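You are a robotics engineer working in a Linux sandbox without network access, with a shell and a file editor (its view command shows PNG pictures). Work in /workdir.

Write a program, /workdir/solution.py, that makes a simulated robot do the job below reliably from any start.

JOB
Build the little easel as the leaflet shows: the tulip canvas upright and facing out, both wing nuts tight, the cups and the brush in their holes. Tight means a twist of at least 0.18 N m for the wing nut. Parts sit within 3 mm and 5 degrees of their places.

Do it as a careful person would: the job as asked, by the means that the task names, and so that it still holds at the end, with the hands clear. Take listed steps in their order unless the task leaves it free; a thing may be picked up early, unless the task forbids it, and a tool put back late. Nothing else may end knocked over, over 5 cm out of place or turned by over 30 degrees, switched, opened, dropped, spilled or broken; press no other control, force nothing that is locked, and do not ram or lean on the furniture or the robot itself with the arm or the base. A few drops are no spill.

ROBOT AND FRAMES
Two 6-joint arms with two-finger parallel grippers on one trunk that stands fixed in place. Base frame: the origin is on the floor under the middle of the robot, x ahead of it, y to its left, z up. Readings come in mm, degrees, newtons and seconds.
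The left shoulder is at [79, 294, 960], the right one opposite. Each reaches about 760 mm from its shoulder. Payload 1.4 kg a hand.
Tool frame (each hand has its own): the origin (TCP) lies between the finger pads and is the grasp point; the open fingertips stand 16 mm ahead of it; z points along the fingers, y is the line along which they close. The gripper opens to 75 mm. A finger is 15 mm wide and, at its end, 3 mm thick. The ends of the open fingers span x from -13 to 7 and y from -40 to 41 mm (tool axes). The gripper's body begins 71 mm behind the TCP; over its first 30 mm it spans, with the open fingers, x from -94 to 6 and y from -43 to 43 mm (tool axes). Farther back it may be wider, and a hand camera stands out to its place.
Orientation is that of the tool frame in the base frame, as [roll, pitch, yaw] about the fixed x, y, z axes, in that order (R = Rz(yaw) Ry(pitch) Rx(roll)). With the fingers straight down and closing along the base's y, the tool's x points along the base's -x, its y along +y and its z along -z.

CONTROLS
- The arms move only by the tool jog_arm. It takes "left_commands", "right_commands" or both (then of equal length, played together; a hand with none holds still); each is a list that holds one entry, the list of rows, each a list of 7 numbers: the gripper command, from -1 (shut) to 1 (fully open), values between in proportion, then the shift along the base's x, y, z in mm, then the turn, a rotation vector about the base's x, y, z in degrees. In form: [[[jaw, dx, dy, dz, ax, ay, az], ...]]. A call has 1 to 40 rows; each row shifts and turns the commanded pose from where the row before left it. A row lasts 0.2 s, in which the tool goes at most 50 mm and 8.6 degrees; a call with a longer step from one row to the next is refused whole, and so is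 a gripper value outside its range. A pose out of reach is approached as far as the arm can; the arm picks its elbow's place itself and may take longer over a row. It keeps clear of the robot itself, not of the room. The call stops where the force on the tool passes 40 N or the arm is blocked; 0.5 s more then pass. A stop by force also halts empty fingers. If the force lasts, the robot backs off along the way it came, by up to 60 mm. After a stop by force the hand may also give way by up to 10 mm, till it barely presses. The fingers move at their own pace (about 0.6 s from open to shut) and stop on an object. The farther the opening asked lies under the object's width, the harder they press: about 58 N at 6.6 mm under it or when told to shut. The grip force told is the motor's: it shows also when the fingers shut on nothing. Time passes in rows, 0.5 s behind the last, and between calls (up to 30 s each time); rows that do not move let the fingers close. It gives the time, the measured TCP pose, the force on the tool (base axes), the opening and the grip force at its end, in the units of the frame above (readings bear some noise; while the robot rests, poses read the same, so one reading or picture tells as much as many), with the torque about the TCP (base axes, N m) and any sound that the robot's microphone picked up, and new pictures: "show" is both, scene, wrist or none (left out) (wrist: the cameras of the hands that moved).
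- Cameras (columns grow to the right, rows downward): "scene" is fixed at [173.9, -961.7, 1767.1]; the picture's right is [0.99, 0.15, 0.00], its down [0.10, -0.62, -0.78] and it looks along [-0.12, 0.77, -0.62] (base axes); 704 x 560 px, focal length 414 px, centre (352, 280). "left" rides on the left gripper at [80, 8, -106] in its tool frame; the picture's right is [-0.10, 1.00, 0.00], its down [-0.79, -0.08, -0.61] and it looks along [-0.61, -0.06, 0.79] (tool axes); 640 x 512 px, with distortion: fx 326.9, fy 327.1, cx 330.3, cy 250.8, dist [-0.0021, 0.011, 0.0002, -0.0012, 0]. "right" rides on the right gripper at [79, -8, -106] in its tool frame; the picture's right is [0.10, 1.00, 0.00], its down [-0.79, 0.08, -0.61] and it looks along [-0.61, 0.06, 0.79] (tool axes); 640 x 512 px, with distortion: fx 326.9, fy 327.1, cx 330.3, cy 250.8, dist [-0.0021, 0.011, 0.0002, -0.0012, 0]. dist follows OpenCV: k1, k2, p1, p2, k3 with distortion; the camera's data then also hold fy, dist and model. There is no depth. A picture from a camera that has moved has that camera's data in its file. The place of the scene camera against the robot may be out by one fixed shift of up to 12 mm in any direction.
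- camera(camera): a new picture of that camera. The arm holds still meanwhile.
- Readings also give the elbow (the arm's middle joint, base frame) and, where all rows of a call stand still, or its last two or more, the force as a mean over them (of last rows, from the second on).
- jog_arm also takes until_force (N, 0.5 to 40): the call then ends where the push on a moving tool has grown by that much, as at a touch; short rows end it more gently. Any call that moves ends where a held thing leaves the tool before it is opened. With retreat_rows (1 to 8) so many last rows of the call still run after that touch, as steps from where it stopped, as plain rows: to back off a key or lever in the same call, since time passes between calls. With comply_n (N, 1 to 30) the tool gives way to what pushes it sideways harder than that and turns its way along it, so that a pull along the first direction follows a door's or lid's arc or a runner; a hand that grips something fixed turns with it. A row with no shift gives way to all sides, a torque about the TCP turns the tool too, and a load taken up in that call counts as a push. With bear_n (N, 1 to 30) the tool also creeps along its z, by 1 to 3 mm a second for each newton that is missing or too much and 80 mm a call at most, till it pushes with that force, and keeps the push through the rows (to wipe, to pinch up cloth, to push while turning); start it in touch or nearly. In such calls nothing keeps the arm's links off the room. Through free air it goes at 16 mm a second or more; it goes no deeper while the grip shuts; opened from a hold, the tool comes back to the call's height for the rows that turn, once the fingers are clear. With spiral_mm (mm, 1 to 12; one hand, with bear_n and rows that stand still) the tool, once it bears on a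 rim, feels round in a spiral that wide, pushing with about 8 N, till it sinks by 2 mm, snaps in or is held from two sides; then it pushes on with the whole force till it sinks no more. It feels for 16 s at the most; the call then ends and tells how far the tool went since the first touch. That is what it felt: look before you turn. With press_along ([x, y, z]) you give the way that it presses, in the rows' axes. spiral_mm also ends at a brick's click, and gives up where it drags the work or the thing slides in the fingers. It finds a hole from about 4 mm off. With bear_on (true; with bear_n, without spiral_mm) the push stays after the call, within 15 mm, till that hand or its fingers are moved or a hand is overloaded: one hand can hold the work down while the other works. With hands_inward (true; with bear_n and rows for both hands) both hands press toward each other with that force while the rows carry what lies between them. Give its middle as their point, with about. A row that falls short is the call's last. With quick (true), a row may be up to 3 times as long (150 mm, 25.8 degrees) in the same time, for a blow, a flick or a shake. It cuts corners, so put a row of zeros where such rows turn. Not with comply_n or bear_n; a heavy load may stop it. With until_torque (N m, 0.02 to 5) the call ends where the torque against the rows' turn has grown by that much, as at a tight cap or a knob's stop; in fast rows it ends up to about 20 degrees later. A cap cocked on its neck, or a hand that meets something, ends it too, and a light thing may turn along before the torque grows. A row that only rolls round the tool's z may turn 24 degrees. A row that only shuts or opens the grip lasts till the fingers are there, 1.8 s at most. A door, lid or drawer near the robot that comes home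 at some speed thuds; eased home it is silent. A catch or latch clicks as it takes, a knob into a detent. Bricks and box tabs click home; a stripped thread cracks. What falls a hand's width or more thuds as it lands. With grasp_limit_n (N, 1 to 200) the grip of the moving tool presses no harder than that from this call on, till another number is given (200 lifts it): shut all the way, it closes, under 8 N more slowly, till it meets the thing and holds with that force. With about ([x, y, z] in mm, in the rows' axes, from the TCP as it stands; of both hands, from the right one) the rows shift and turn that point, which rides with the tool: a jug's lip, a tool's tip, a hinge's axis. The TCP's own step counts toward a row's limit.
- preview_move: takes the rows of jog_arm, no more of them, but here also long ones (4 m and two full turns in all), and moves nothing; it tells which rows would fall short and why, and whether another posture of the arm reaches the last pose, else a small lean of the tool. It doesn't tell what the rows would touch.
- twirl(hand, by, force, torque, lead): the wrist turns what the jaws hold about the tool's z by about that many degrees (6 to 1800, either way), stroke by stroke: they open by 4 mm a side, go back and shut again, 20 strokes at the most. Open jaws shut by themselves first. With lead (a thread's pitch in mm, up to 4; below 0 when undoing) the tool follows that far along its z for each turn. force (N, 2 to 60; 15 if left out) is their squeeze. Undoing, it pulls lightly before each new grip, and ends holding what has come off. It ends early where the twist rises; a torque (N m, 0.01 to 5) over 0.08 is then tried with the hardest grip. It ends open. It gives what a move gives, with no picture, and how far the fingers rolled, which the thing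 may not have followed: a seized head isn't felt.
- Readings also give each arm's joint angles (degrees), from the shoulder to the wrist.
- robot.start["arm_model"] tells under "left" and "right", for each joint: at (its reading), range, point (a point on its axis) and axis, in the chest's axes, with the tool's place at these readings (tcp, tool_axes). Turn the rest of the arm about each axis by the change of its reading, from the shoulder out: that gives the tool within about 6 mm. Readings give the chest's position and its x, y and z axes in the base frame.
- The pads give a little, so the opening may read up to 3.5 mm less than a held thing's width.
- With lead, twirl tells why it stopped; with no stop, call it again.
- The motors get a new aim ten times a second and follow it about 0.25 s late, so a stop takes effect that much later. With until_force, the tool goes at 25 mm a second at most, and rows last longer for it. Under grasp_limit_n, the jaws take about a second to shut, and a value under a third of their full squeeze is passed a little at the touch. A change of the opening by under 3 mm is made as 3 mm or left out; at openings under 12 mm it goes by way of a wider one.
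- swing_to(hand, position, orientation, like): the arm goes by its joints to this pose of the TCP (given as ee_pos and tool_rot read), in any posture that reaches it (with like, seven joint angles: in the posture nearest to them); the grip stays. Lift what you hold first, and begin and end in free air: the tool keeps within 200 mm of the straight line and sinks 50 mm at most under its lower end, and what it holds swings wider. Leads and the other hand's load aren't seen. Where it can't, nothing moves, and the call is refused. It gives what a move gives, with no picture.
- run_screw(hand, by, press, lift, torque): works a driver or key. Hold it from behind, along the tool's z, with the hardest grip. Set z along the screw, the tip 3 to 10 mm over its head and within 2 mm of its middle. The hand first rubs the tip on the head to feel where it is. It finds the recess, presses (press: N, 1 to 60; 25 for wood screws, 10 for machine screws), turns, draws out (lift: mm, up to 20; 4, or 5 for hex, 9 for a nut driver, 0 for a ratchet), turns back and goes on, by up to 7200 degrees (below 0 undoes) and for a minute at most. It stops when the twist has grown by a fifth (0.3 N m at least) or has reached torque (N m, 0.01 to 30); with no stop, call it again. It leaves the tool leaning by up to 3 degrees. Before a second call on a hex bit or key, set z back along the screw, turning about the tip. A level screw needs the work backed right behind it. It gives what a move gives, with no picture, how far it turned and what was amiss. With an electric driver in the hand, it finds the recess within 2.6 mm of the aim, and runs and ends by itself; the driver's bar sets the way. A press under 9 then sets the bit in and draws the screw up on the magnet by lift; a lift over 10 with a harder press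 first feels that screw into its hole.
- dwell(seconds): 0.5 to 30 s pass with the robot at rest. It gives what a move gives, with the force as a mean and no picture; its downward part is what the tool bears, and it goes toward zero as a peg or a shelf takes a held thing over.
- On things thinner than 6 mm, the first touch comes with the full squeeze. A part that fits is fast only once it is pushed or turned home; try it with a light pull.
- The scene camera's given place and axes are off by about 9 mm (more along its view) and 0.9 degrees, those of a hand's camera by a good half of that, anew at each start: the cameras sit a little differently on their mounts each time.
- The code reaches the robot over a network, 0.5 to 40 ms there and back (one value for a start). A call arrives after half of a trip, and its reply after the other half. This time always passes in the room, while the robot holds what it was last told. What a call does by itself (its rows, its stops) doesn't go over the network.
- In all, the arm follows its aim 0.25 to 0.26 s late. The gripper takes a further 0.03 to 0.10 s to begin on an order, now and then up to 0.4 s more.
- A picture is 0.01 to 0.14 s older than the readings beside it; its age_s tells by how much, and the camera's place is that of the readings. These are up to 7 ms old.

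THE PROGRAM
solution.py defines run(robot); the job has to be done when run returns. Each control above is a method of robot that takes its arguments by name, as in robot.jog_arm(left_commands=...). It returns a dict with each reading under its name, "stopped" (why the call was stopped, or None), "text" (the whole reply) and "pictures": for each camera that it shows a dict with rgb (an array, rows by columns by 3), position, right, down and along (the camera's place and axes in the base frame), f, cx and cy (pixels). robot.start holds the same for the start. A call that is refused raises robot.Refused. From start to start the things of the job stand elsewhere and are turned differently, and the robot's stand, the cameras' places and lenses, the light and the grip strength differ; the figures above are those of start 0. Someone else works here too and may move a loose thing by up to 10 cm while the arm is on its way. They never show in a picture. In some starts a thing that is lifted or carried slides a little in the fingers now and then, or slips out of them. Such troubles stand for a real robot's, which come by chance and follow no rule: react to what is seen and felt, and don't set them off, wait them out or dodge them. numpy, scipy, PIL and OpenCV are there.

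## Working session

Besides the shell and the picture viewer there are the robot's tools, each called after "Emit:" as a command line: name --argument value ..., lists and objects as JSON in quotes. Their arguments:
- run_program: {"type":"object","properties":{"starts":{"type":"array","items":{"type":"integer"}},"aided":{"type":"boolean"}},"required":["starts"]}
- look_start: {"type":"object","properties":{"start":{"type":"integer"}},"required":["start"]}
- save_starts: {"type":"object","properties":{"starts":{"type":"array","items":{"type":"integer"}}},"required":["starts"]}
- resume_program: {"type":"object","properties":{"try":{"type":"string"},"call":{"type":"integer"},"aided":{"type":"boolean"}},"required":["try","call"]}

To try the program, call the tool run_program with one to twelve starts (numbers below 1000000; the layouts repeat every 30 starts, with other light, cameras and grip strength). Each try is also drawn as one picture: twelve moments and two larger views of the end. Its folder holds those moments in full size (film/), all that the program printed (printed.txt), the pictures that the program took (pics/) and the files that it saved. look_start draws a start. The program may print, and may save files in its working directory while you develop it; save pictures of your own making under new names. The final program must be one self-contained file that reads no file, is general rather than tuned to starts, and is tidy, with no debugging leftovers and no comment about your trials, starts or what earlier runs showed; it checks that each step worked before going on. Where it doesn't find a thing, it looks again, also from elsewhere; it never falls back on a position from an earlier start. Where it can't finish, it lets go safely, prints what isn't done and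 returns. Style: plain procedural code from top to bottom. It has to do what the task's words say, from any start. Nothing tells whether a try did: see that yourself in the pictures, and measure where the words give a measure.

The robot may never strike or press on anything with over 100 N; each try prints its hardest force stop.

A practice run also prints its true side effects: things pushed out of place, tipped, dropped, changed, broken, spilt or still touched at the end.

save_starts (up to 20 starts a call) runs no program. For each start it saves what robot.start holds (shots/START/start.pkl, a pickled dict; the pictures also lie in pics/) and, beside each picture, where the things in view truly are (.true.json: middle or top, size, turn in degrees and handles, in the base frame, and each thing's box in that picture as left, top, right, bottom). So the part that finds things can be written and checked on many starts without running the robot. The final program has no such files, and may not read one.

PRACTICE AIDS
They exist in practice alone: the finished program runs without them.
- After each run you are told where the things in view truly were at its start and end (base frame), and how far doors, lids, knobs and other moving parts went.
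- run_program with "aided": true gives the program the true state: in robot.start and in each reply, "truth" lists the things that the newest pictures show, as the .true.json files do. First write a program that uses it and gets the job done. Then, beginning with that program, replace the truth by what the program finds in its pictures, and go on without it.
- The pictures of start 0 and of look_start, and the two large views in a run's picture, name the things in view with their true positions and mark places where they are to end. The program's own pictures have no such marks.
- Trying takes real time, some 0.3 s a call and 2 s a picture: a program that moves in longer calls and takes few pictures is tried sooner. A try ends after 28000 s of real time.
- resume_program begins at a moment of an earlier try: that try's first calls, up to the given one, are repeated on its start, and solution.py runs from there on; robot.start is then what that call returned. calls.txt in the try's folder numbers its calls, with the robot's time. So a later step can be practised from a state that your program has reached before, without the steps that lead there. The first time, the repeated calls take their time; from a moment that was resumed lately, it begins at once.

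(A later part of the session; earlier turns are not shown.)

```bash
cd /workdir && sed -n 730,1062p src/work.py
```

```text
    drive(hand, [way_in(step, goal, min(height_of(step, goal), 0))] * 2, -out / 2, tip, (6, 2))
    log('eased', height_of(step, goal), off_by(hand, T, tip))
    return height_of(step, goal) < 3


def centre_home(step, goal, hands):
    """Stands the canvas down in the middle of the groove, along which it can slide."""
    held, along = S['held'], S['things']['base']['pose'][:3, 0]
    hand, lead = held['hand'], 0.0
    for attempt in range(6):
        S['goal'][hand], T = tool(hand), frame(along * lead) @ way_in(step, goal, 0)
        settle(hand, shift(z=4) @ T, held['pose'][:3, 3], 1.0, tries=2)
        drive(hand, shift(z=np.array([2, 0, -1, -1, -1])) @ T, -np.array([0, 0, 0, 1, 2])[:, None] * UP, held['pose'][:3, 3])
        line_up(step, hands)
        aside = off_by(hand, way_in(step, goal, 0), held['pose'][:3, 3]) @ along
        log('aside', aside, height_of(step, goal))
        if abs(aside) < 1.0:
            break
        lead -= aside / 2
    return height_of(step, goal) < 3


def caught(step, goal, hands):
    """True if the nut is seen to have sunk far enough onto its stud for the thread to hold it."""
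    line_up(step, hands)
    log('caught?', height_of(step, goal))
    return height_of(step, goal) < step['lead'] - 2.6


def drop_home(step, goal, hands):
    """Lowers the washer till the fingertips are just over the crossbar. True if it is seen to be on the stud."""
    held = S['held']
    S['goal'][held['hand']] = way_in(step, goal, height_of(step, goal))
    glide(held['hand'], way_in(step, goal, 4), 2)
    seen = line_up(step, hands)
    off = off_by(held['hand'], way_in(step, goal, 0), held['pose'][:3, 3])
    log('home?', seen, off, (tool(held['hand']) @ held['pose'])[2, 2])
    return seen and norm(off[:2]) < 8 and off[2] < 8


def twist_in(step, goal, hands):
    """Twists the entered peg on, under a push that the loose base can bear. True if it is far enough in to stay."""
    held = S['held']
    hand, out, tip = held['hand'], S['things']['base']['pose'][:3, :3] @ step['out'], apply(held['pose'], step['tips'][0])
    for force in step['force']:
        k = ramp([(0, 0, force / 2), (2, 0, force)] + [(3, 8, force), (3, -8, force)] * 4 + [(3, 0, force)])
        drive(hand, turned(way_in(step, goal, max(height_of(step, goal) - 2, 0)), tip, k[:, :1] * out), -k[:, 1:] * out, tip)
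        drive(hand, [way_in(step, goal, height_of(step, goal))] * 3)
        line_up(step, hands)
        depth = step['lead'] - height_of(step, goal)
        log('twisted', force, depth, off_by(hand, way_in(step, goal, 0), tip))
        if not 1.5 < depth < 6:
            break
    return depth > 3


def insert(step, goal, hands):
    """Works the held part into the mouth of its place and then home."""
    held, lead = S['held'], step['lead']
    hand, out = held['hand'], S['things']['base']['pose'][:3, :3] @ step['out']
    strokes = np.array([leaning(step, goal, signs)[0][[0, 6, 14, 24]] for signs in step['leans']])
    q, slack = solve_arm(hand, strokes)
    free = clearance(hand, q.reshape(-1, 6), opening(hand), obstacles(hand)).reshape(slack.shape)
    ease = np.minimum(slack.min(1), 6) + np.minimum(free.min(1), 3) * 2
    order = [int(k) for k in np.argsort(-ease) if ease[k] > min(ease.max() - 2, 4)]
    log('leans', slack.min(1), free.min(1), order)
    for attempt in range(12):
        settle(hand, way_in(step, goal, lead + 6), apply(held['pose'], np.mean(step['tips'], 0)), 1.5, out, 2)
        line_up(step, hands)
        poses, forces, points = leaning(step, goal, step['leans'][order[attempt % len(order)]])
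        settle(hand, poses[0], points[0], 1.0, out, 3)
        drive(hand, poses[1:], forces[1:], points[1:])
        log('entered?', attempt, height_of(step, goal) - lead, off_by(hand, poses[-1], points[-1]))
        if height_of(step, goal) < lead - step['bite'] and step['finish'](step, goal, hands):
            return
        drive(hand, [tool(hand)] * 2)
    raise Trouble('the ' + held['name'] + ' did not go in')


def bring(step, goal):
    """Takes the held part to just before its place, and the other hand to where it can watch. Gives the hands that see it."""
    hand = S['held']['hand']
    travel(hand, S['things']['base']['pose'] @ frame(step['hover']) @ goal @ inv(S['held']['pose']))
    hands = [hand] + watch(step, goal, [way_in(step, goal, 0), way_in(step, goal, step['lead'])])
    line_up(step, hands)
    return hands


# ---------------------------------------------------------------- checking a fitted part, and pinching a peg home

def see_fitted(view, name, step):
    """How the part that was let go sits in the easel, or None if the view doesn't show it there; and the easel's pose."""
    thing = S['things'][name]
    follow_base([view])
    thing['pose'] = S['things']['base']['pose'] @ thing['seat']
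    mate, slide = see_mate(view, step, in_front(view, 'base')), 4 * (step['kind'] == 'peg')
    prior, others = mate['C'] @ thing['seat'], in_front(view, name)
    hold = firmness(thing['seat'], 1.2 + slide * np.abs(step['out']), (1.5, 1.5, 1.5))
    starts = [mate['C'] @ frame(step['out'] * way * slide) @ thing['seat'] for way in {0, -1, 1, -2, -3, 2} if slide or way == 0]
    part = max((fit(view, thing['model'], start, hold, others, (3, 2, 1.5, 1, 0.8)) for start in starts), key=lambda r: r['support'])
    seat, line = inv(mate['C']) @ part['C'], unit(apply(inv(mate['C']), (0, 0, 0)) - thing['seat'][:3, 3])
    off = gap(thing['seat'], seat)[:3] * (1 - np.abs(step['out']) * (slide > 0))
    log_fit(view, 'placed ' + name, thing['model'], part, others, gap(step['goal'], seat))
    log('placed', name, view['hand'], mate['support'], part['count'], part['support'], gap(step['goal'], seat)[:3], norm(off - line * (off @ line)))
    there = part['support'] > 0.56 and part['count'] > 20 and norm(off - line * (off @ line)) < 3
    return seat if there else None, view['pose'] @ mate['C']


def is_there(name, step):
    """True if a hand's camera shows the part in its place, from where the hands are or from another side."""
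    for turn, hand in enumerate([S['things'][name]['by'], OTHER[S['things'][name]['by']]] * 3):
        if turn > 1:
            poses = lookouts(hand, S['things'][name]['pose'][:3, 3], 160 + 20 * turn, obstacles(hand))
            if len(poses) == 0:
                continue
            travel(hand, poses[0], 75)
        if see_fitted(look(hand), name, step)[0] is not None:
            return True
    return False


PINCH = np.array([-3.0, 0.0, 7.0])


def pinch_costs(hand, step, things, least=2):
    """The least cost of setting the fingers before a peg and behind its upright, first straight and then askew.

    Gives that cost and, in the base's frame, the tool's two poses; the hand comes from the upright's outer side.
    """
    outward = 90 - 90 * np.sign(step['goal'][0, 3])
    flip, pitch, roll, askew = np.array([(180 * (pitch > 0), pitch, roll, askew) for pitch in (-46, -50, -55, -60, 60, 63)
                                         for roll in (0, -4, 4) for askew in (-33, 33)]).T
    poses = np.array([step['goal'] @ shift(y=-4) @ rx(roll) @ rz(outward + flip + turn) @ ry(-pitch) @ frame(R=DOWN) @ frame(-PINCH)
                      for turn in (0 * askew, askew)])
    stations = np.concatenate([poses, shift(y=-8) @ poses[:1], shift(y=-8) @ poses[:1] @ shift(z=-30), poses[1:] @ shift(z=-30)])
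    cost = effort(hand, things['base']['pose'] @ stations, 75, scenery(things), least) + np.abs(roll) / 4 + (pitch > 0)
    return cost.min(), poses[:, cost.argmin()]


def pinch(hand, end, width):
    """Shuts the fingers bit by bit from that opening on, while the tool goes to end, and opens them again."""
    poses = np.concatenate([[S['goal'][hand]] * 3, between(S['goal'][hand], end, 10), [end] * 4])
    S['goal'][hand] = end
    send(hand, forward(hand, beyond(hand, solve_arm(hand, poses)[0])), ramp([(0, width + 8), (3, width), (10, 29), (3, 25)])[:, 0], grasp_limit_n=200)
    log('pinched', opening(hand), S['now'][hand + '_gripper_force'], gap(end, tool(hand)))
    set_grip(hand, 68)


def pinch_home(name, step):
    """Squeezes the entered peg into its upright. True once it is seen to be home.

    The straight pinch ends when the peg's tip comes out behind and meets the finger; the askew one leaves room for the tip,
    and a last straight one sets the peg square again.
    """
    costs, poses = both_hands(pinch_costs, step, S['things'])
    log('pinch', costs)
    if np.isinf(costs.min()):
        raise Trouble('there is no room to press the ' + name + ' home')
    hand, (straight, askew) = list(SIDE)[costs.argmin()], poses[costs.argmin()]
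    park(OTHER[hand])
    travel(hand, S['things']['base']['pose'] @ shift(y=-6) @ straight @ shift(z=-30), 75)
    for attempt in range(5):
        seat, W = see_fitted(look(hand), name, step)
        log_truth(name)
        if seat is not None:
            S['things'][name]['seat'] = seat
        proud = (S['things'][name]['seat'] - step['goal'])[:3, 3] @ step['out']
        if seat is not None and proud < 1.5 + 0.3 * attempt or seat is None and attempt > 0:
            break
        if proud > 6:
            settle(hand, W @ shift(y=1 - proud / 2) @ straight, PINCH, 1.5, tries=2, width=75)
            pinch(hand, W @ shift(y=-1) @ straight, 38 + proud)
        glide(hand, W @ straight)
        settle(hand, W @ shift(y=-1) @ askew, PINCH, 1.5, tries=2)
        pinch(hand, W @ askew, 44)
        glide(hand, W @ shift(y=2) @ straight)
        pinch(hand, S['goal'][hand], 46)
        glide(hand, W @ straight @ shift(z=-30), width=75)
    return seat is not None and proud < 2.7


# ---------------------------------------------------------------- tightening a wing nut

def wrench_costs(hand, step, things, least=2, ends=np.arange(0, 360, 15), span=90):
    """The least cost of turning a nut on its stud by span degrees, so that the grip ends at one of these yaws; that grip and yaw."""
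    W, G = things['base']['pose'], grip_poses('nut')
    stations = np.array([shift(z=z) @ rz(turn) for z in (3, 9) for turn in np.linspace(-8, span + 6, 5)] + [shift(z=35) @ rz(span)])
    T = frame(apply(W, step['goal'][:3, 3])) @ rz(ends)[:, None] @ stations[:, None, None] @ G
    others = boxes_of(block(-22, 22, -22, 22, 0, 24), W @ shift(-2 * step['goal'][0, 3]) @ step['goal'])
    cost = effort(hand, T.reshape(len(T), -1, 4, 4), 46, scenery(things) + others, least).reshape(T.shape[1:3])
    cost += own_costs('nut') + distrust(hand, T[0])
    turn, grip = np.unravel_index(cost.argmin(), cost.shape)
    return cost.min(), G[grip], ends[turn]


def reach_nut(name, step, ends, span):
    """Takes the hand that can best turn the nut so to just over it. Gives that hand, its grip and the yaw to end at, or None."""
    costs, grips, ends = both_hands(wrench_costs, step, without(name), 2, ends, span)
    log('wrench', costs, ends)
    if np.isinf(costs.min()):
        return None
    hand, grip, end = list(SIDE)[costs.argmin()], grips[costs.argmin()], ends[costs.argmin()]
    at = S['things']['base']['pose'] @ S['things'][name]['seat']
    S['failed'].append(dict(hand=hand, T=frame(at[:3, 3]) @ rz(end - 8) @ grip))
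    park(OTHER[hand])
    travel(hand, frame(at[:3, 3] + 25 * UP) @ rz(end + span) @ grip, 46)
    return hand, grip, end


def note_nut(name, pose):
    S['things'][name].update(pose=pose, seat=inv(S['things']['base']['pose']) @ pose)


def see_nut(hand, name, sure=0.62):
    """Notes where the nut stands and how it is turned; other turns are tried unless the fit is sure. True if it is there."""
    view, pose = look(hand), S['things']['base']['pose'] @ S['things'][name]['seat']
    prior = inv(view['pose']) @ pose
    best = fit(view, NUT, best_shift(view, NUT, prior, 6), [2, 2, 1, 0.5, 0.5, 1.5], (), (3, 2, 1.5, 1, 0.8), prior)
    if best['support'] < sure:
        starts = [best_shift(view, NUT, prior @ rz(turn), 12) for turn in range(0, 180, 12)]
        other = max((fit(view, NUT, start, [3, 3, 1, 0.5, 0.5, 5]) for start in starts), key=lambda r: r['support'])
        best = other if other['support'] > best['support'] + 0.04 else best
    seen = view['pose'] @ best['C']
    log_fit(view, 'nut', NUT, best, (), gap(pose, seen))
    note_nut(name, frame(seen[:3, 3]) @ rz(yaw_of(seen)) if best['support'] > 0.55 else pose)
    return best['support'] > 0.55


def grip_nut(hand, name, grip, yaw):
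    """Shuts the fingers on the nut with the grip at that yaw. Gives the nut's place."""
    at = frame(S['things'][name]['pose'][:3, 3])
    settle(hand, at @ rz(yaw) @ grip, inv(grip)[:3, 3], 1.2, tries=2)
    set_grip(hand, 0, 2, grasp_limit_n=200)
    return at


def free_nut(hand, name, grip, start, then=()):
    """Opens the fingers and goes on through the poses then. Notes how far they have turned the nut since that yaw."""
    thing, turn = S['things'][name], wrap(start - yaw_of(tool(hand) @ inv(grip)))
    note_nut(name, thing['pose'] @ rz(-turn))
    thing['turned'] = thing.get('turned', 0) + turn
    S['failed'] = S['failed'] if turn < 20 else []
    drive(hand, [tool(hand)] * 3 + list(then), pace=(30, 8), width=46)


def twist_on(hand):
    """The clockwise torque (N m) of the fingers, from how far the soft joints trail their command."""
    q = angles(hand)
    J = leverage(hand, q, PAD[:3, 3]) / STIFFNESS[:, None]
    usual = np.diag(np.square(0.25 / np.array([5, 5, 5, 0.08, 0.08, 2])))
    return -np.linalg.solve(J.T @ J + usual, J.T @ (joints(hand, S['aim'][hand])[0] - q))[5]


def run_down(name, step):
    """Gives the nut quarter turns, held by its hub and by its wing tips in turn, till it bites. False if it isn't on the stud."""
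    plan, misses = reach_nut(name, step, np.arange(0, 360, 15), 90), 0
    if plan is None:
        raise Trouble('there is no room to turn the ' + name)
    hand, grip, end = plan
    for stroke in range(32):
        seen = see_nut(hand, name)
        start = min(end + 12 + (yaw_of(S['things'][name]['pose']) - end - 12) % 90, end + 96)
        at = grip_nut(hand, name, grip, start)
        misses = misses + 1 if opening(hand) < 9 else 0
        free = misses or drive(hand, at @ rz(np.linspace(start, end, 13)[1:]) @ grip, pace=(30, 8), until_torque=0.15)
        yaw = end + wrap(yaw_of(tool(hand) @ inv(grip)) - end)
        log('stroke', start - end, yaw - end, opening(hand), twist_on(hand))
        if misses > 2 or not misses and (not free or yaw > end + 1.3):
            break
        free_nut(hand, name, grip, start, at @ rz(np.linspace(yaw, end + 90, 13)) @ grip)
    relax(hand)
    free_nut(hand, name, grip, start)
    retreat(hand, 25)
    return see_nut(hand, name, 1) or seen or not misses


def tighten(name, step):
    """Turns the nut on bit by bit, by its wing tips or else by its hub. True once it takes about twice the twist asked for."""
    before = yaw_of(S['things'][name]['pose'])
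    for across, span, width in ((94, 30, 26), (0, 60, 9)):
        plan = reach_nut(name, step, before + across - span - np.array([0, 180]), span)
        if plan:
            break
    else:
        return False
    hand, grip, end = plan
    see_nut(hand, name)
    start = end + span + np.clip(wrap(yaw_of(S['things'][name]['pose']) - before, 180), -6, 6)
    at, twists, tight = grip_nut(hand, name, grip, start), [0, 0, 0], False
    for yaw in np.arange(start - 3, end - 7, -3):
        if tight or opening(hand) < width or not drive(hand, [at @ rz(yaw) @ grip] * 3):
            break
        twists.append(twist_on(hand))
        log('tighten', start - yaw, opening(hand), twists[-1], S['now'][hand + '_ft_torque'][2])
        tight = (twists[-1] > 0.42 or min(twists[-4:]) > 0.32) and S['now'][hand + '_ft_torque'][2] > 0.2
    relax(hand)
    free_nut(hand, name, grip, start)
    retreat(hand, 25)
    see_nut(hand, name, 1)
    return tight


def screw_down(name, step):
    """Runs the nut down and tightens it. False if it isn't on the stud."""
    for attempt in range(9):
        if attempt % 3 == 0 and not run_down(name, step):
            return False
        if tighten(name, step) and S['things'][name]['turned'] > 1200:
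            log('screwed', S['things'][name]['turned'])
            return True
    raise Trouble('the ' + name + ' could not be tightened')


# ---------------------------------------------------------------- the leaflet's steps

def step(kind, place, lead, hover, tips=((0, 0, 0),), out=UP, force=(2.5, 5, 10), sense=1, bite=3.2, finish=press_home,
         leans=((1, 1), (1, -1), (-1, -1), (-1, 1))):
    return dict(kind=kind, goal=shift(*place), lead=lead, hover=np.array(hover, float), tips=tips, out=np.array(out, float),
                force=force, sense=sense, bite=bite, finish=finish, leans=leans)


ENDS = [(x, 0, 0) for x in POSTS]
ONE_WAY = ((1, -1), (-1, -1))
STEPS = ([step('upright', (x, 35, 0), 18, (0, 0, 48), [(0, 0, -18)]) for x in POSTS[::-1]]
         + [step('peg', (x, 27.2, 22), 20, (0, -42, 18), [(0, 20, 0)], (0, -1, 0), (2.5, 3, 3.5),
                 bite=1.2, finish=twist_in, leans=ONE_WAY) for x in POSTS]
         + [step('ledge', (0, 35, 29), 131, (0, 0, 178), ENDS, sense=-1),
            step('canvas', (0, 16.3, 42), 13, (0, -22, 42), ENDS, finish=centre_home, leans=ONE_WAY),
            step('clamp', (0, 35, 132), 28, (0, 0, 75), ENDS, sense=-1),
            step('crossbar', (0, 35, 160), 23, (0, 0, 48), ENDS, sense=-1)]
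         + [step('washer', (x, 35, 172), 11, (0, 0, 36), sense=-1, finish=drop_home) for x in POSTS]
         + [step('nut', (x, 35, 174), 9, (0, 0, 34), sense=-1, bite=0.8, finish=caught) for x in POSTS]
         + [step('cup', (x, -50, -20), 20, (0, 0, 48)) for x in (-45, 45)] + [step('brush', (103, -48, -20), 20, (0, 0, 48))])
```

```bash
cd /workdir && cat src/job.py
```

```text
# ---------------------------------------------------------------- sliding the base to where all steps are within reach

RIM = np.array([(x, y, -18) for x in np.linspace(-120, 120, 25) for y in np.linspace(-75, 75, 16) if abs(x) == 120 or abs(y) == 75])


def base_room(poses, thing):
    """How near the base comes to the thing in each of the poses."""
    return room(apply(poses, RIM), np.full(len(RIM), 5.0), boxes_of(thing['model'], thing['pose']))


def room_to_stay(poses, stay):
    """How near the base comes, in each of the poses, to the things that stay where they are; -1 off the table."""
    free = np.min([base_room(poses, S['things'][name]) for name in stay], 0)
    return np.where(on_table(apply(poses, RIM * [0.85, 0.8, 1]), 0).all(1), free, -1)


def site_cost(site):
    """How awkward the steps are with the base at that site."""
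    total = 0
    for step in STEPS[S['done']:]:
        things, kind = scene_at(site, step), step['kind']
        cost = both_hands(place_costs, step, things)[0]
        if kind in STORED:
            poses = np.array([thing['pose'] for thing in S['things'].values() if thing['kind'] == kind])
            cost = np.minimum((both_hands(pick_costs, kind, poses, scenery(things))[0] + cost[:, None]).min((0, 2)).max(), cost.min() + 15)
        total += cost.min()
        if np.isinf(total):
            break
        if kind == 'peg':
            beside = [scene_at(site @ shift(x, y), step) for x, y in ((6, 0), (-6, 0), (0, 6), (0, -6))]
            total += 4 * sum(np.isinf(both_hands(pinch_costs, step, scene, 4)[0].min()) for scene in beside)
    return total


def fixtures():
    return [name for name, thing in S['things'].items() if thing['kind'] in HOLDERS + STORED]


def choose_site():
    """Settles on the pose for the base that best weighs easy steps against a long slide."""
    W, stay = S['things']['base']['pose'], fixtures()
    x, y, yaw = np.array(list(itertools.product(range(385, 440, 15), range(-220, 221, 20), range(-110, -69, 10)))).T
    sites = np.concatenate([[W], shift(x, y, W[2, 3]) @ rz(yaw)])
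    cost = norm(gap(W, sites)[:, :2]) / 60 + np.abs(gap(W, sites)[:, 5]) / 40 + (3 + S['done']) * (np.arange(len(sites)) > 0)
    cost += ((sites[:, 0, 3] - 410) / 25) ** 2 + (sites[:, 1, 3] / 150) ** 2 + (wrap(yaw_of(sites) + 90) / 20) ** 2
    cost[1:] += np.where(room_to_stay(sites[1:], stay) > 9, 0, np.inf)
    cost += 3 * np.sum([base_room(sites, thing) < 8 for thing in without('base', *stay).values()], 0)
    cost += sum(6 * (norm(gap(site, sites)) < 12) for site in S['shunned'])
    tried = {}
    while np.isfinite(cost.min()) and np.isfinite(list(tried.values())).sum() < 8 and len(tried) < 40:
        k = cost.argmin()
        tried[k], cost[k] = cost[k] + site_cost(sites[k]), np.inf
        cost += 1.5 * (norm(gap(sites[k], sites)) < 25)
    log('sites', *['%s %.0f: %.1f' % (sites[k][:2, 3].round(), yaw_of(sites[k]), tried[k]) for k in tried])
    for k in sorted(tried, key=tried.get)[:4]:
        tried[k] += 3 * sum(np.isinf(site_cost(sites[k] @ shift(x, y))) for x, y in ((4, 4), (-4, -4), (4, -4), (-4, 4)) if k > 0)
        if tried[k] == min(tried.values()):
            break
    if np.isinf(min(tried.values(), default=np.inf)):
        raise Trouble('there is no room to build the easel')
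    S['site'] = sites[min(tried, key=tried.get)]
    return True


def slides(start, site, count=600):
    """Ways to slide the base to the site, each turning it mostly at one place, and their lengths."""
    chance, way = np.random.default_rng(0), gap(start, site)
    paths, lengths = [], []
    for k in range(count):
        turn = way[5] - 360 * np.sign(way[5]) * (abs(way[5]) > 120 and k % 2)
        via = way[:2] * chance.uniform() + chance.normal(0, 60, 2) * chance.uniform() * (k > 1)
        first, second = np.sort(chance.uniform(-0.7, 1.7, 2).clip(0, 1))
        keys = np.array([(0, 0, 0), (*via, turn * first), (*via, turn * second), (*way[:2], turn)])
        gone = np.concatenate([[0], np.cumsum(norm(np.diff(keys, axis=0) * [1, 1, 2]) + 1e-6)])
        paths.append(nudged(start, np.column_stack([np.interp(np.linspace(0, gone[-1], 31), gone, key) for key in keys.T])))
        lengths.append(gone[-1])
    return np.array(paths), np.array(lengths)


def holds(path, things):
    """The moves, each with one grip, that take the base along the path; None if a stretch is out of reach."""
    cost, T = both_hands(pick_costs, 'base', path, scenery(things))
    cost, moves, first = cost + [grip['cost'] for grip in KINDS['base']['grips']], [], 0
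    while first < len(path) - 1:
        worst = np.maximum.accumulate(cost[:, first:], 1)
        gain = np.arange(worst.shape[1])[:, None] * 6.0 / len(path) - worst - 50 * (np.arange(worst.shape[1]) == 0)[:, None]
        gain[:, -1] += 2
        side, count, grip = np.unravel_index(gain.argmax(), gain.shape)
        if count == 0:
            return None
        moves.append(dict(name='base', hand=list(SIDE)[side], grip=KINDS['base']['grips'][grip], T=T[side, first, grip], askew=0.0,
                          path=path[first:first + count + 1], cost=2 + worst[side, count, grip]))
        first += count
    return moves


def plan_slide(stay):
    """The path for the base, the parts that lie in its way, and the first move along it."""
    W = S['things']['base']['pose']
    paths, lengths = slides(W, S['site'])
    poses, loose = paths.reshape(-1, 4, 4), list(without('base', *stay))
    free = room_to_stay(poses, stay).reshape(len(paths), -1)
    free = (free - np.minimum(free[:, :1] - 7, 0) * np.linspace(1, 0, free.shape[1])).min(1)
    near = np.array([base_room(poses, S['things'][name]).reshape(len(paths), -1) for name in loose])
    hit = (near < np.minimum(near[:, :, :1] - 2, 10)).any(2).T
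    cost = np.where(free > 4, lengths / 100 + 20 / np.maximum(free, 1) + 3 * hit.sum(1), np.inf)
    plans = []
    for k in np.argsort(cost)[:40]:
        if np.isinf(cost[k]) or len(plans) > 3:
            break
        blockers = [name for name, touched in zip(loose, hit[k]) if touched]
        moves = holds(paths[k], without('base', *blockers))
        plans += [(cost[k] + sum(move['cost'] for move in moves), paths[k], blockers, moves)] if moves else []
    if not plans:
        raise Trouble('the base cannot be slid to a place within reach')
    cost, path, blockers, moves = min(plans, key=lambda plan: plan[0])
    log('slide plan', cost, path[[0, 15, -1], :2, 3].ravel(), blockers, [(move['hand'], len(move['path']), round(move['cost'], 1)) for move in moves])
    return path, blockers, moves[0]


def slide(move):
    """Grips the wall between the cup holes and slides the base along the move's path."""
    hand = move['hand']
    grasp(move)
    held = S['held']
    poses = move['path'] @ inv(held['pose'])
    poses = frame(np.linspace(1, 0, len(poses))[:, None] * gap(poses[0], tool(hand))[:3]) @ poses
    drive(hand, poses[1:], 3.5 * unit(np.diff(poses[:, :3, 3], axis=0)), PAD[:3, 3], (12, 4))
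    settle(hand, poses[-1], PAD[:3, 3], 3)
    relax(hand)
    pose = tool(hand) @ held['pose']
    log('slid', gap(move['path'][-1], pose))
    S['held'], S['things']['base'] = None, easel(shift(*pose[:2, 3], move['path'][0, 2, 3]) @ rz(yaw_of(pose)))
    set_grip(hand, wide('base'))
    retreat(hand)
    if not follow_base([look(hand)], 20):
        S['doubts'].add('base')


def carry_out(move):
    """Makes a planned move of a part from one place on the table to another."""
    log('=== MOVE', move['name'], move['hand'], move['cost'], move['askew'], move['spot'][:2, 3] if 'spot' in move else move.get('path', [None])[-1])
    if np.isinf(move['cost']):
        raise Trouble('the ' + move['name'] + ' is out of reach')
    if 'motion' in move:
        return push(move)
    pick(move)
    put_down(move['hand'], move['spot'])
    if move['askew']:
        S['doubts'].add(move['name'])


def at_site():
    way = gap(S['things']['base']['pose'], S['site'])
    return norm(way[:2]) < 9 and abs(way[5]) < 4


def place_base():
    """Clears the way for the base and slides it on towards its site. True once it is there."""
    stay = fixtures()
    while not at_site():
        path, blockers, first = plan_slide(stay)
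        if not blockers:
            slide(first)
            return False
        swept = [box for pose in path[::2] for box in boxes_of(BASE, pose)]
        swept += [(T, low - 8, high + 8) for T, low, high in swept]
        for name in blockers:
            move = any_move([name], None, swept)
            if np.isfinite(move['cost']):
                carry_out(move)
                return False
        stay += blockers
    if np.isinf(site_cost(S['things']['base']['pose'])):
        S['shunned'].append(S['site'])
        return not choose_site()
    S['home'] = S['things']['base']['pose']
    return True


def tidy_up():
    """Moves one part that would be out of reach once the easel has grown. True if there is none."""
    for name, thing in without('base').items():
        kind = thing['kind']
        if kind not in HOLDERS + STORED:
            then = scene_at(S['site'], last_step(kind))
            now, later = (both_hands(pick_costs, kind, thing['pose'][None], scenery(dict(then, base=base)))[0] + own_costs(kind)
                          for base in (S['things']['base'], then['base']))
            behind = norm(apply(inv(S['site']) @ thing['pose'], thing['model']['points'])[:, :2] - [0, 150]).min() < 200
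            if later.min() > now.min() + 2 or np.isinf(later.min()) and behind:
                move = any_move([name], None)
                if np.isfinite(move['cost']):
                    carry_out(move)
                    return False
    return True


def learn_site():
    """Looks at the base from several sides, so that the arms are best known where they will work."""
    S['marks'].append(S['things']['base']['pose'])
    for hand in SIDE:
        park(OTHER[hand])
        study_base(hand, 3)
    S['site'] = S['things']['base']['pose']
    return True


# ---------------------------------------------------------------- the job

def build(step):
    """Makes the next move for this step."""
    S['site'] = S['things']['base']['pose']
    names = [name for name, thing in S['things'].items() if thing['kind'] == step['kind']]
    move = any_move(names, step)
    if 'goal' not in move or np.isinf(move['cost']):
        return carry_out(move)
    log('=== FIT', move['name'], move['hand'], move['cost'])
    pick(move)
    S['failed'].append(move)
    hands = bring(step, move['goal'])
    checkpoint(goal=move['goal'], hands=hands)
    S['held']['fitting'] = True
    insert(step, move['goal'], hands)
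    S['failed'].pop()
    release(step, move['goal'])


def release(step, goal):
    """Lets go of the part in the easel, and notes it as still to be checked."""
    hand = S['held']['hand']
    seat = frame(step['out'] * height_of(step, goal) * (step['kind'] in ('peg', 'nut'))) @ goal
    relax(hand)
    held = let_go(hand)
    S['things'][held['name']] = dict(new_thing(held['kind'], S['things']['base']['pose'] @ seat), seat=seat, by=hand)
    S['unchecked'] = held['name']
    retreat(hand)


def check(step):
    """Counts the step as done if its part is seen in its place; else the part has to be sought."""
    name, before = S['unchecked'], S['things']['base']['pose']
    there = screw_down(name, step) if step['kind'] == 'nut' else is_there(name, step)
    log_truth(name)
    if there and step['kind'] == 'peg' and not pinch_home(name, step):
        raise Trouble('the ' + name + ' would not go home')
    if not there:
        hunt('base')
        if norm(gap(before, S['things']['base']['pose'])) > 7:
            raise Trouble('the easel has been moved')
    S['unchecked'] = None
    if not there:
        S['doubts'].add(name)
        raise Trouble('the ' + name + ' did not stay in its place')
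    del S['things'][name]
    S.update(done=S['done'] + 1, failed=[])
    S['things']['base'] = easel(S['things']['base']['pose'])


def free_hands():
    """Puts down what a hand still holds and draws both hands back from the work."""
    held = S['held']
    if held and held.pop('fitting', False):
        hand, step = held['hand'], STEPS[S['done']]
        S['goal'][hand], W = tool(hand), S['things']['base']['pose']
        goal = min(step['goal'] @ KINDS[held['kind']]['same'], key=lambda goal: norm(gap(W @ goal, tool(hand) @ held['pose'])[3:]))
        glide(hand, frame(W[:3, :3] @ step['out'] * max(step['lead'] + 12 - height_of(step, goal), 0)) @ tool(hand), 4)
        if held['kind'] == 'peg' and height_of(step, goal) < step['lead'] + 2:
            release(step, goal)
    if S['held'] and held['kind'] == 'base':
        S['things']['base'] = easel(tool(held['hand']) @ let_go(held['hand'])['pose'])
        S['doubts'].add('base')
    elif S['held']:
        park(OTHER[held['hand']])
        put_down(held['hand'], held['source'])
    for hand in SIDE:
        if tool(hand)[2, 3] < TABLE + 230:
            S['lag'][hand] = np.zeros(6)
            retreat(hand, 30)
    S['upset'] = False


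def has_strayed():
    """True if the easel has been pushed far from its site, or to where a step can't be done."""
    W = S['things']['base']['pose']
    away = norm(gap(S['home'], W) * [1, 1, 0, 0, 0, 2])
    return away > 35 or away > 2 and np.isinf(site_cost(W))


PREPARATIONS = (choose_site, place_base, learn_site, tidy_up)


def work_on():
    """Does the one thing that is due next."""
    if S['upset']:
        free_hands()
    elif S['doubts']:
        hunt(min(S['doubts']))
    elif S['unchecked']:
        check(STEPS[S['done']])
    elif S['prepared'] > 1 and has_strayed():
        S['prepared'] = 0
    elif S['prepared'] < len(PREPARATIONS):
        S['prepared'] += PREPARATIONS[S['prepared']]()
    else:
        build(STEPS[S['done']])


def finish_step():
    """Works till one more step is done, and sorts out whatever goes wrong on the way."""
    done, troubles = S['done'], []
    while S['done'] == done:
        try:
            checkpoint()
            work_on()
            troubles.append(None)
        except (Trouble, S['robot'].Refused, ValueError) as trouble:
            log('TROUBLE', trouble, '' if isinstance(trouble, Trouble) else __import__('traceback').format_exc())
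            S['upset'] = True
            troubles.append(Trouble(trouble))
        if len(troubles) > 70 or sum(map(bool, troubles)) > 9:
            raise next(filter(None, troubles[::-1]), Trouble('the parts keep getting in each other\'s way'))


def run(robot):
    begin(robot)
    try:
        survey()
        while S['done'] < len(STEPS):
            finish_step()
        print('The easel is built.')
    except Trouble as trouble:
        print('Stopped because', trouble, '- still to be fitted:', ', '.join(step['kind'] for step in STEPS[S['done']:]))
        with contextlib.suppress(Trouble):
            free_hands()
    for hand in SIDE:
        with contextlib.suppress(Trouble):
            park(hand)
    log_end()
```

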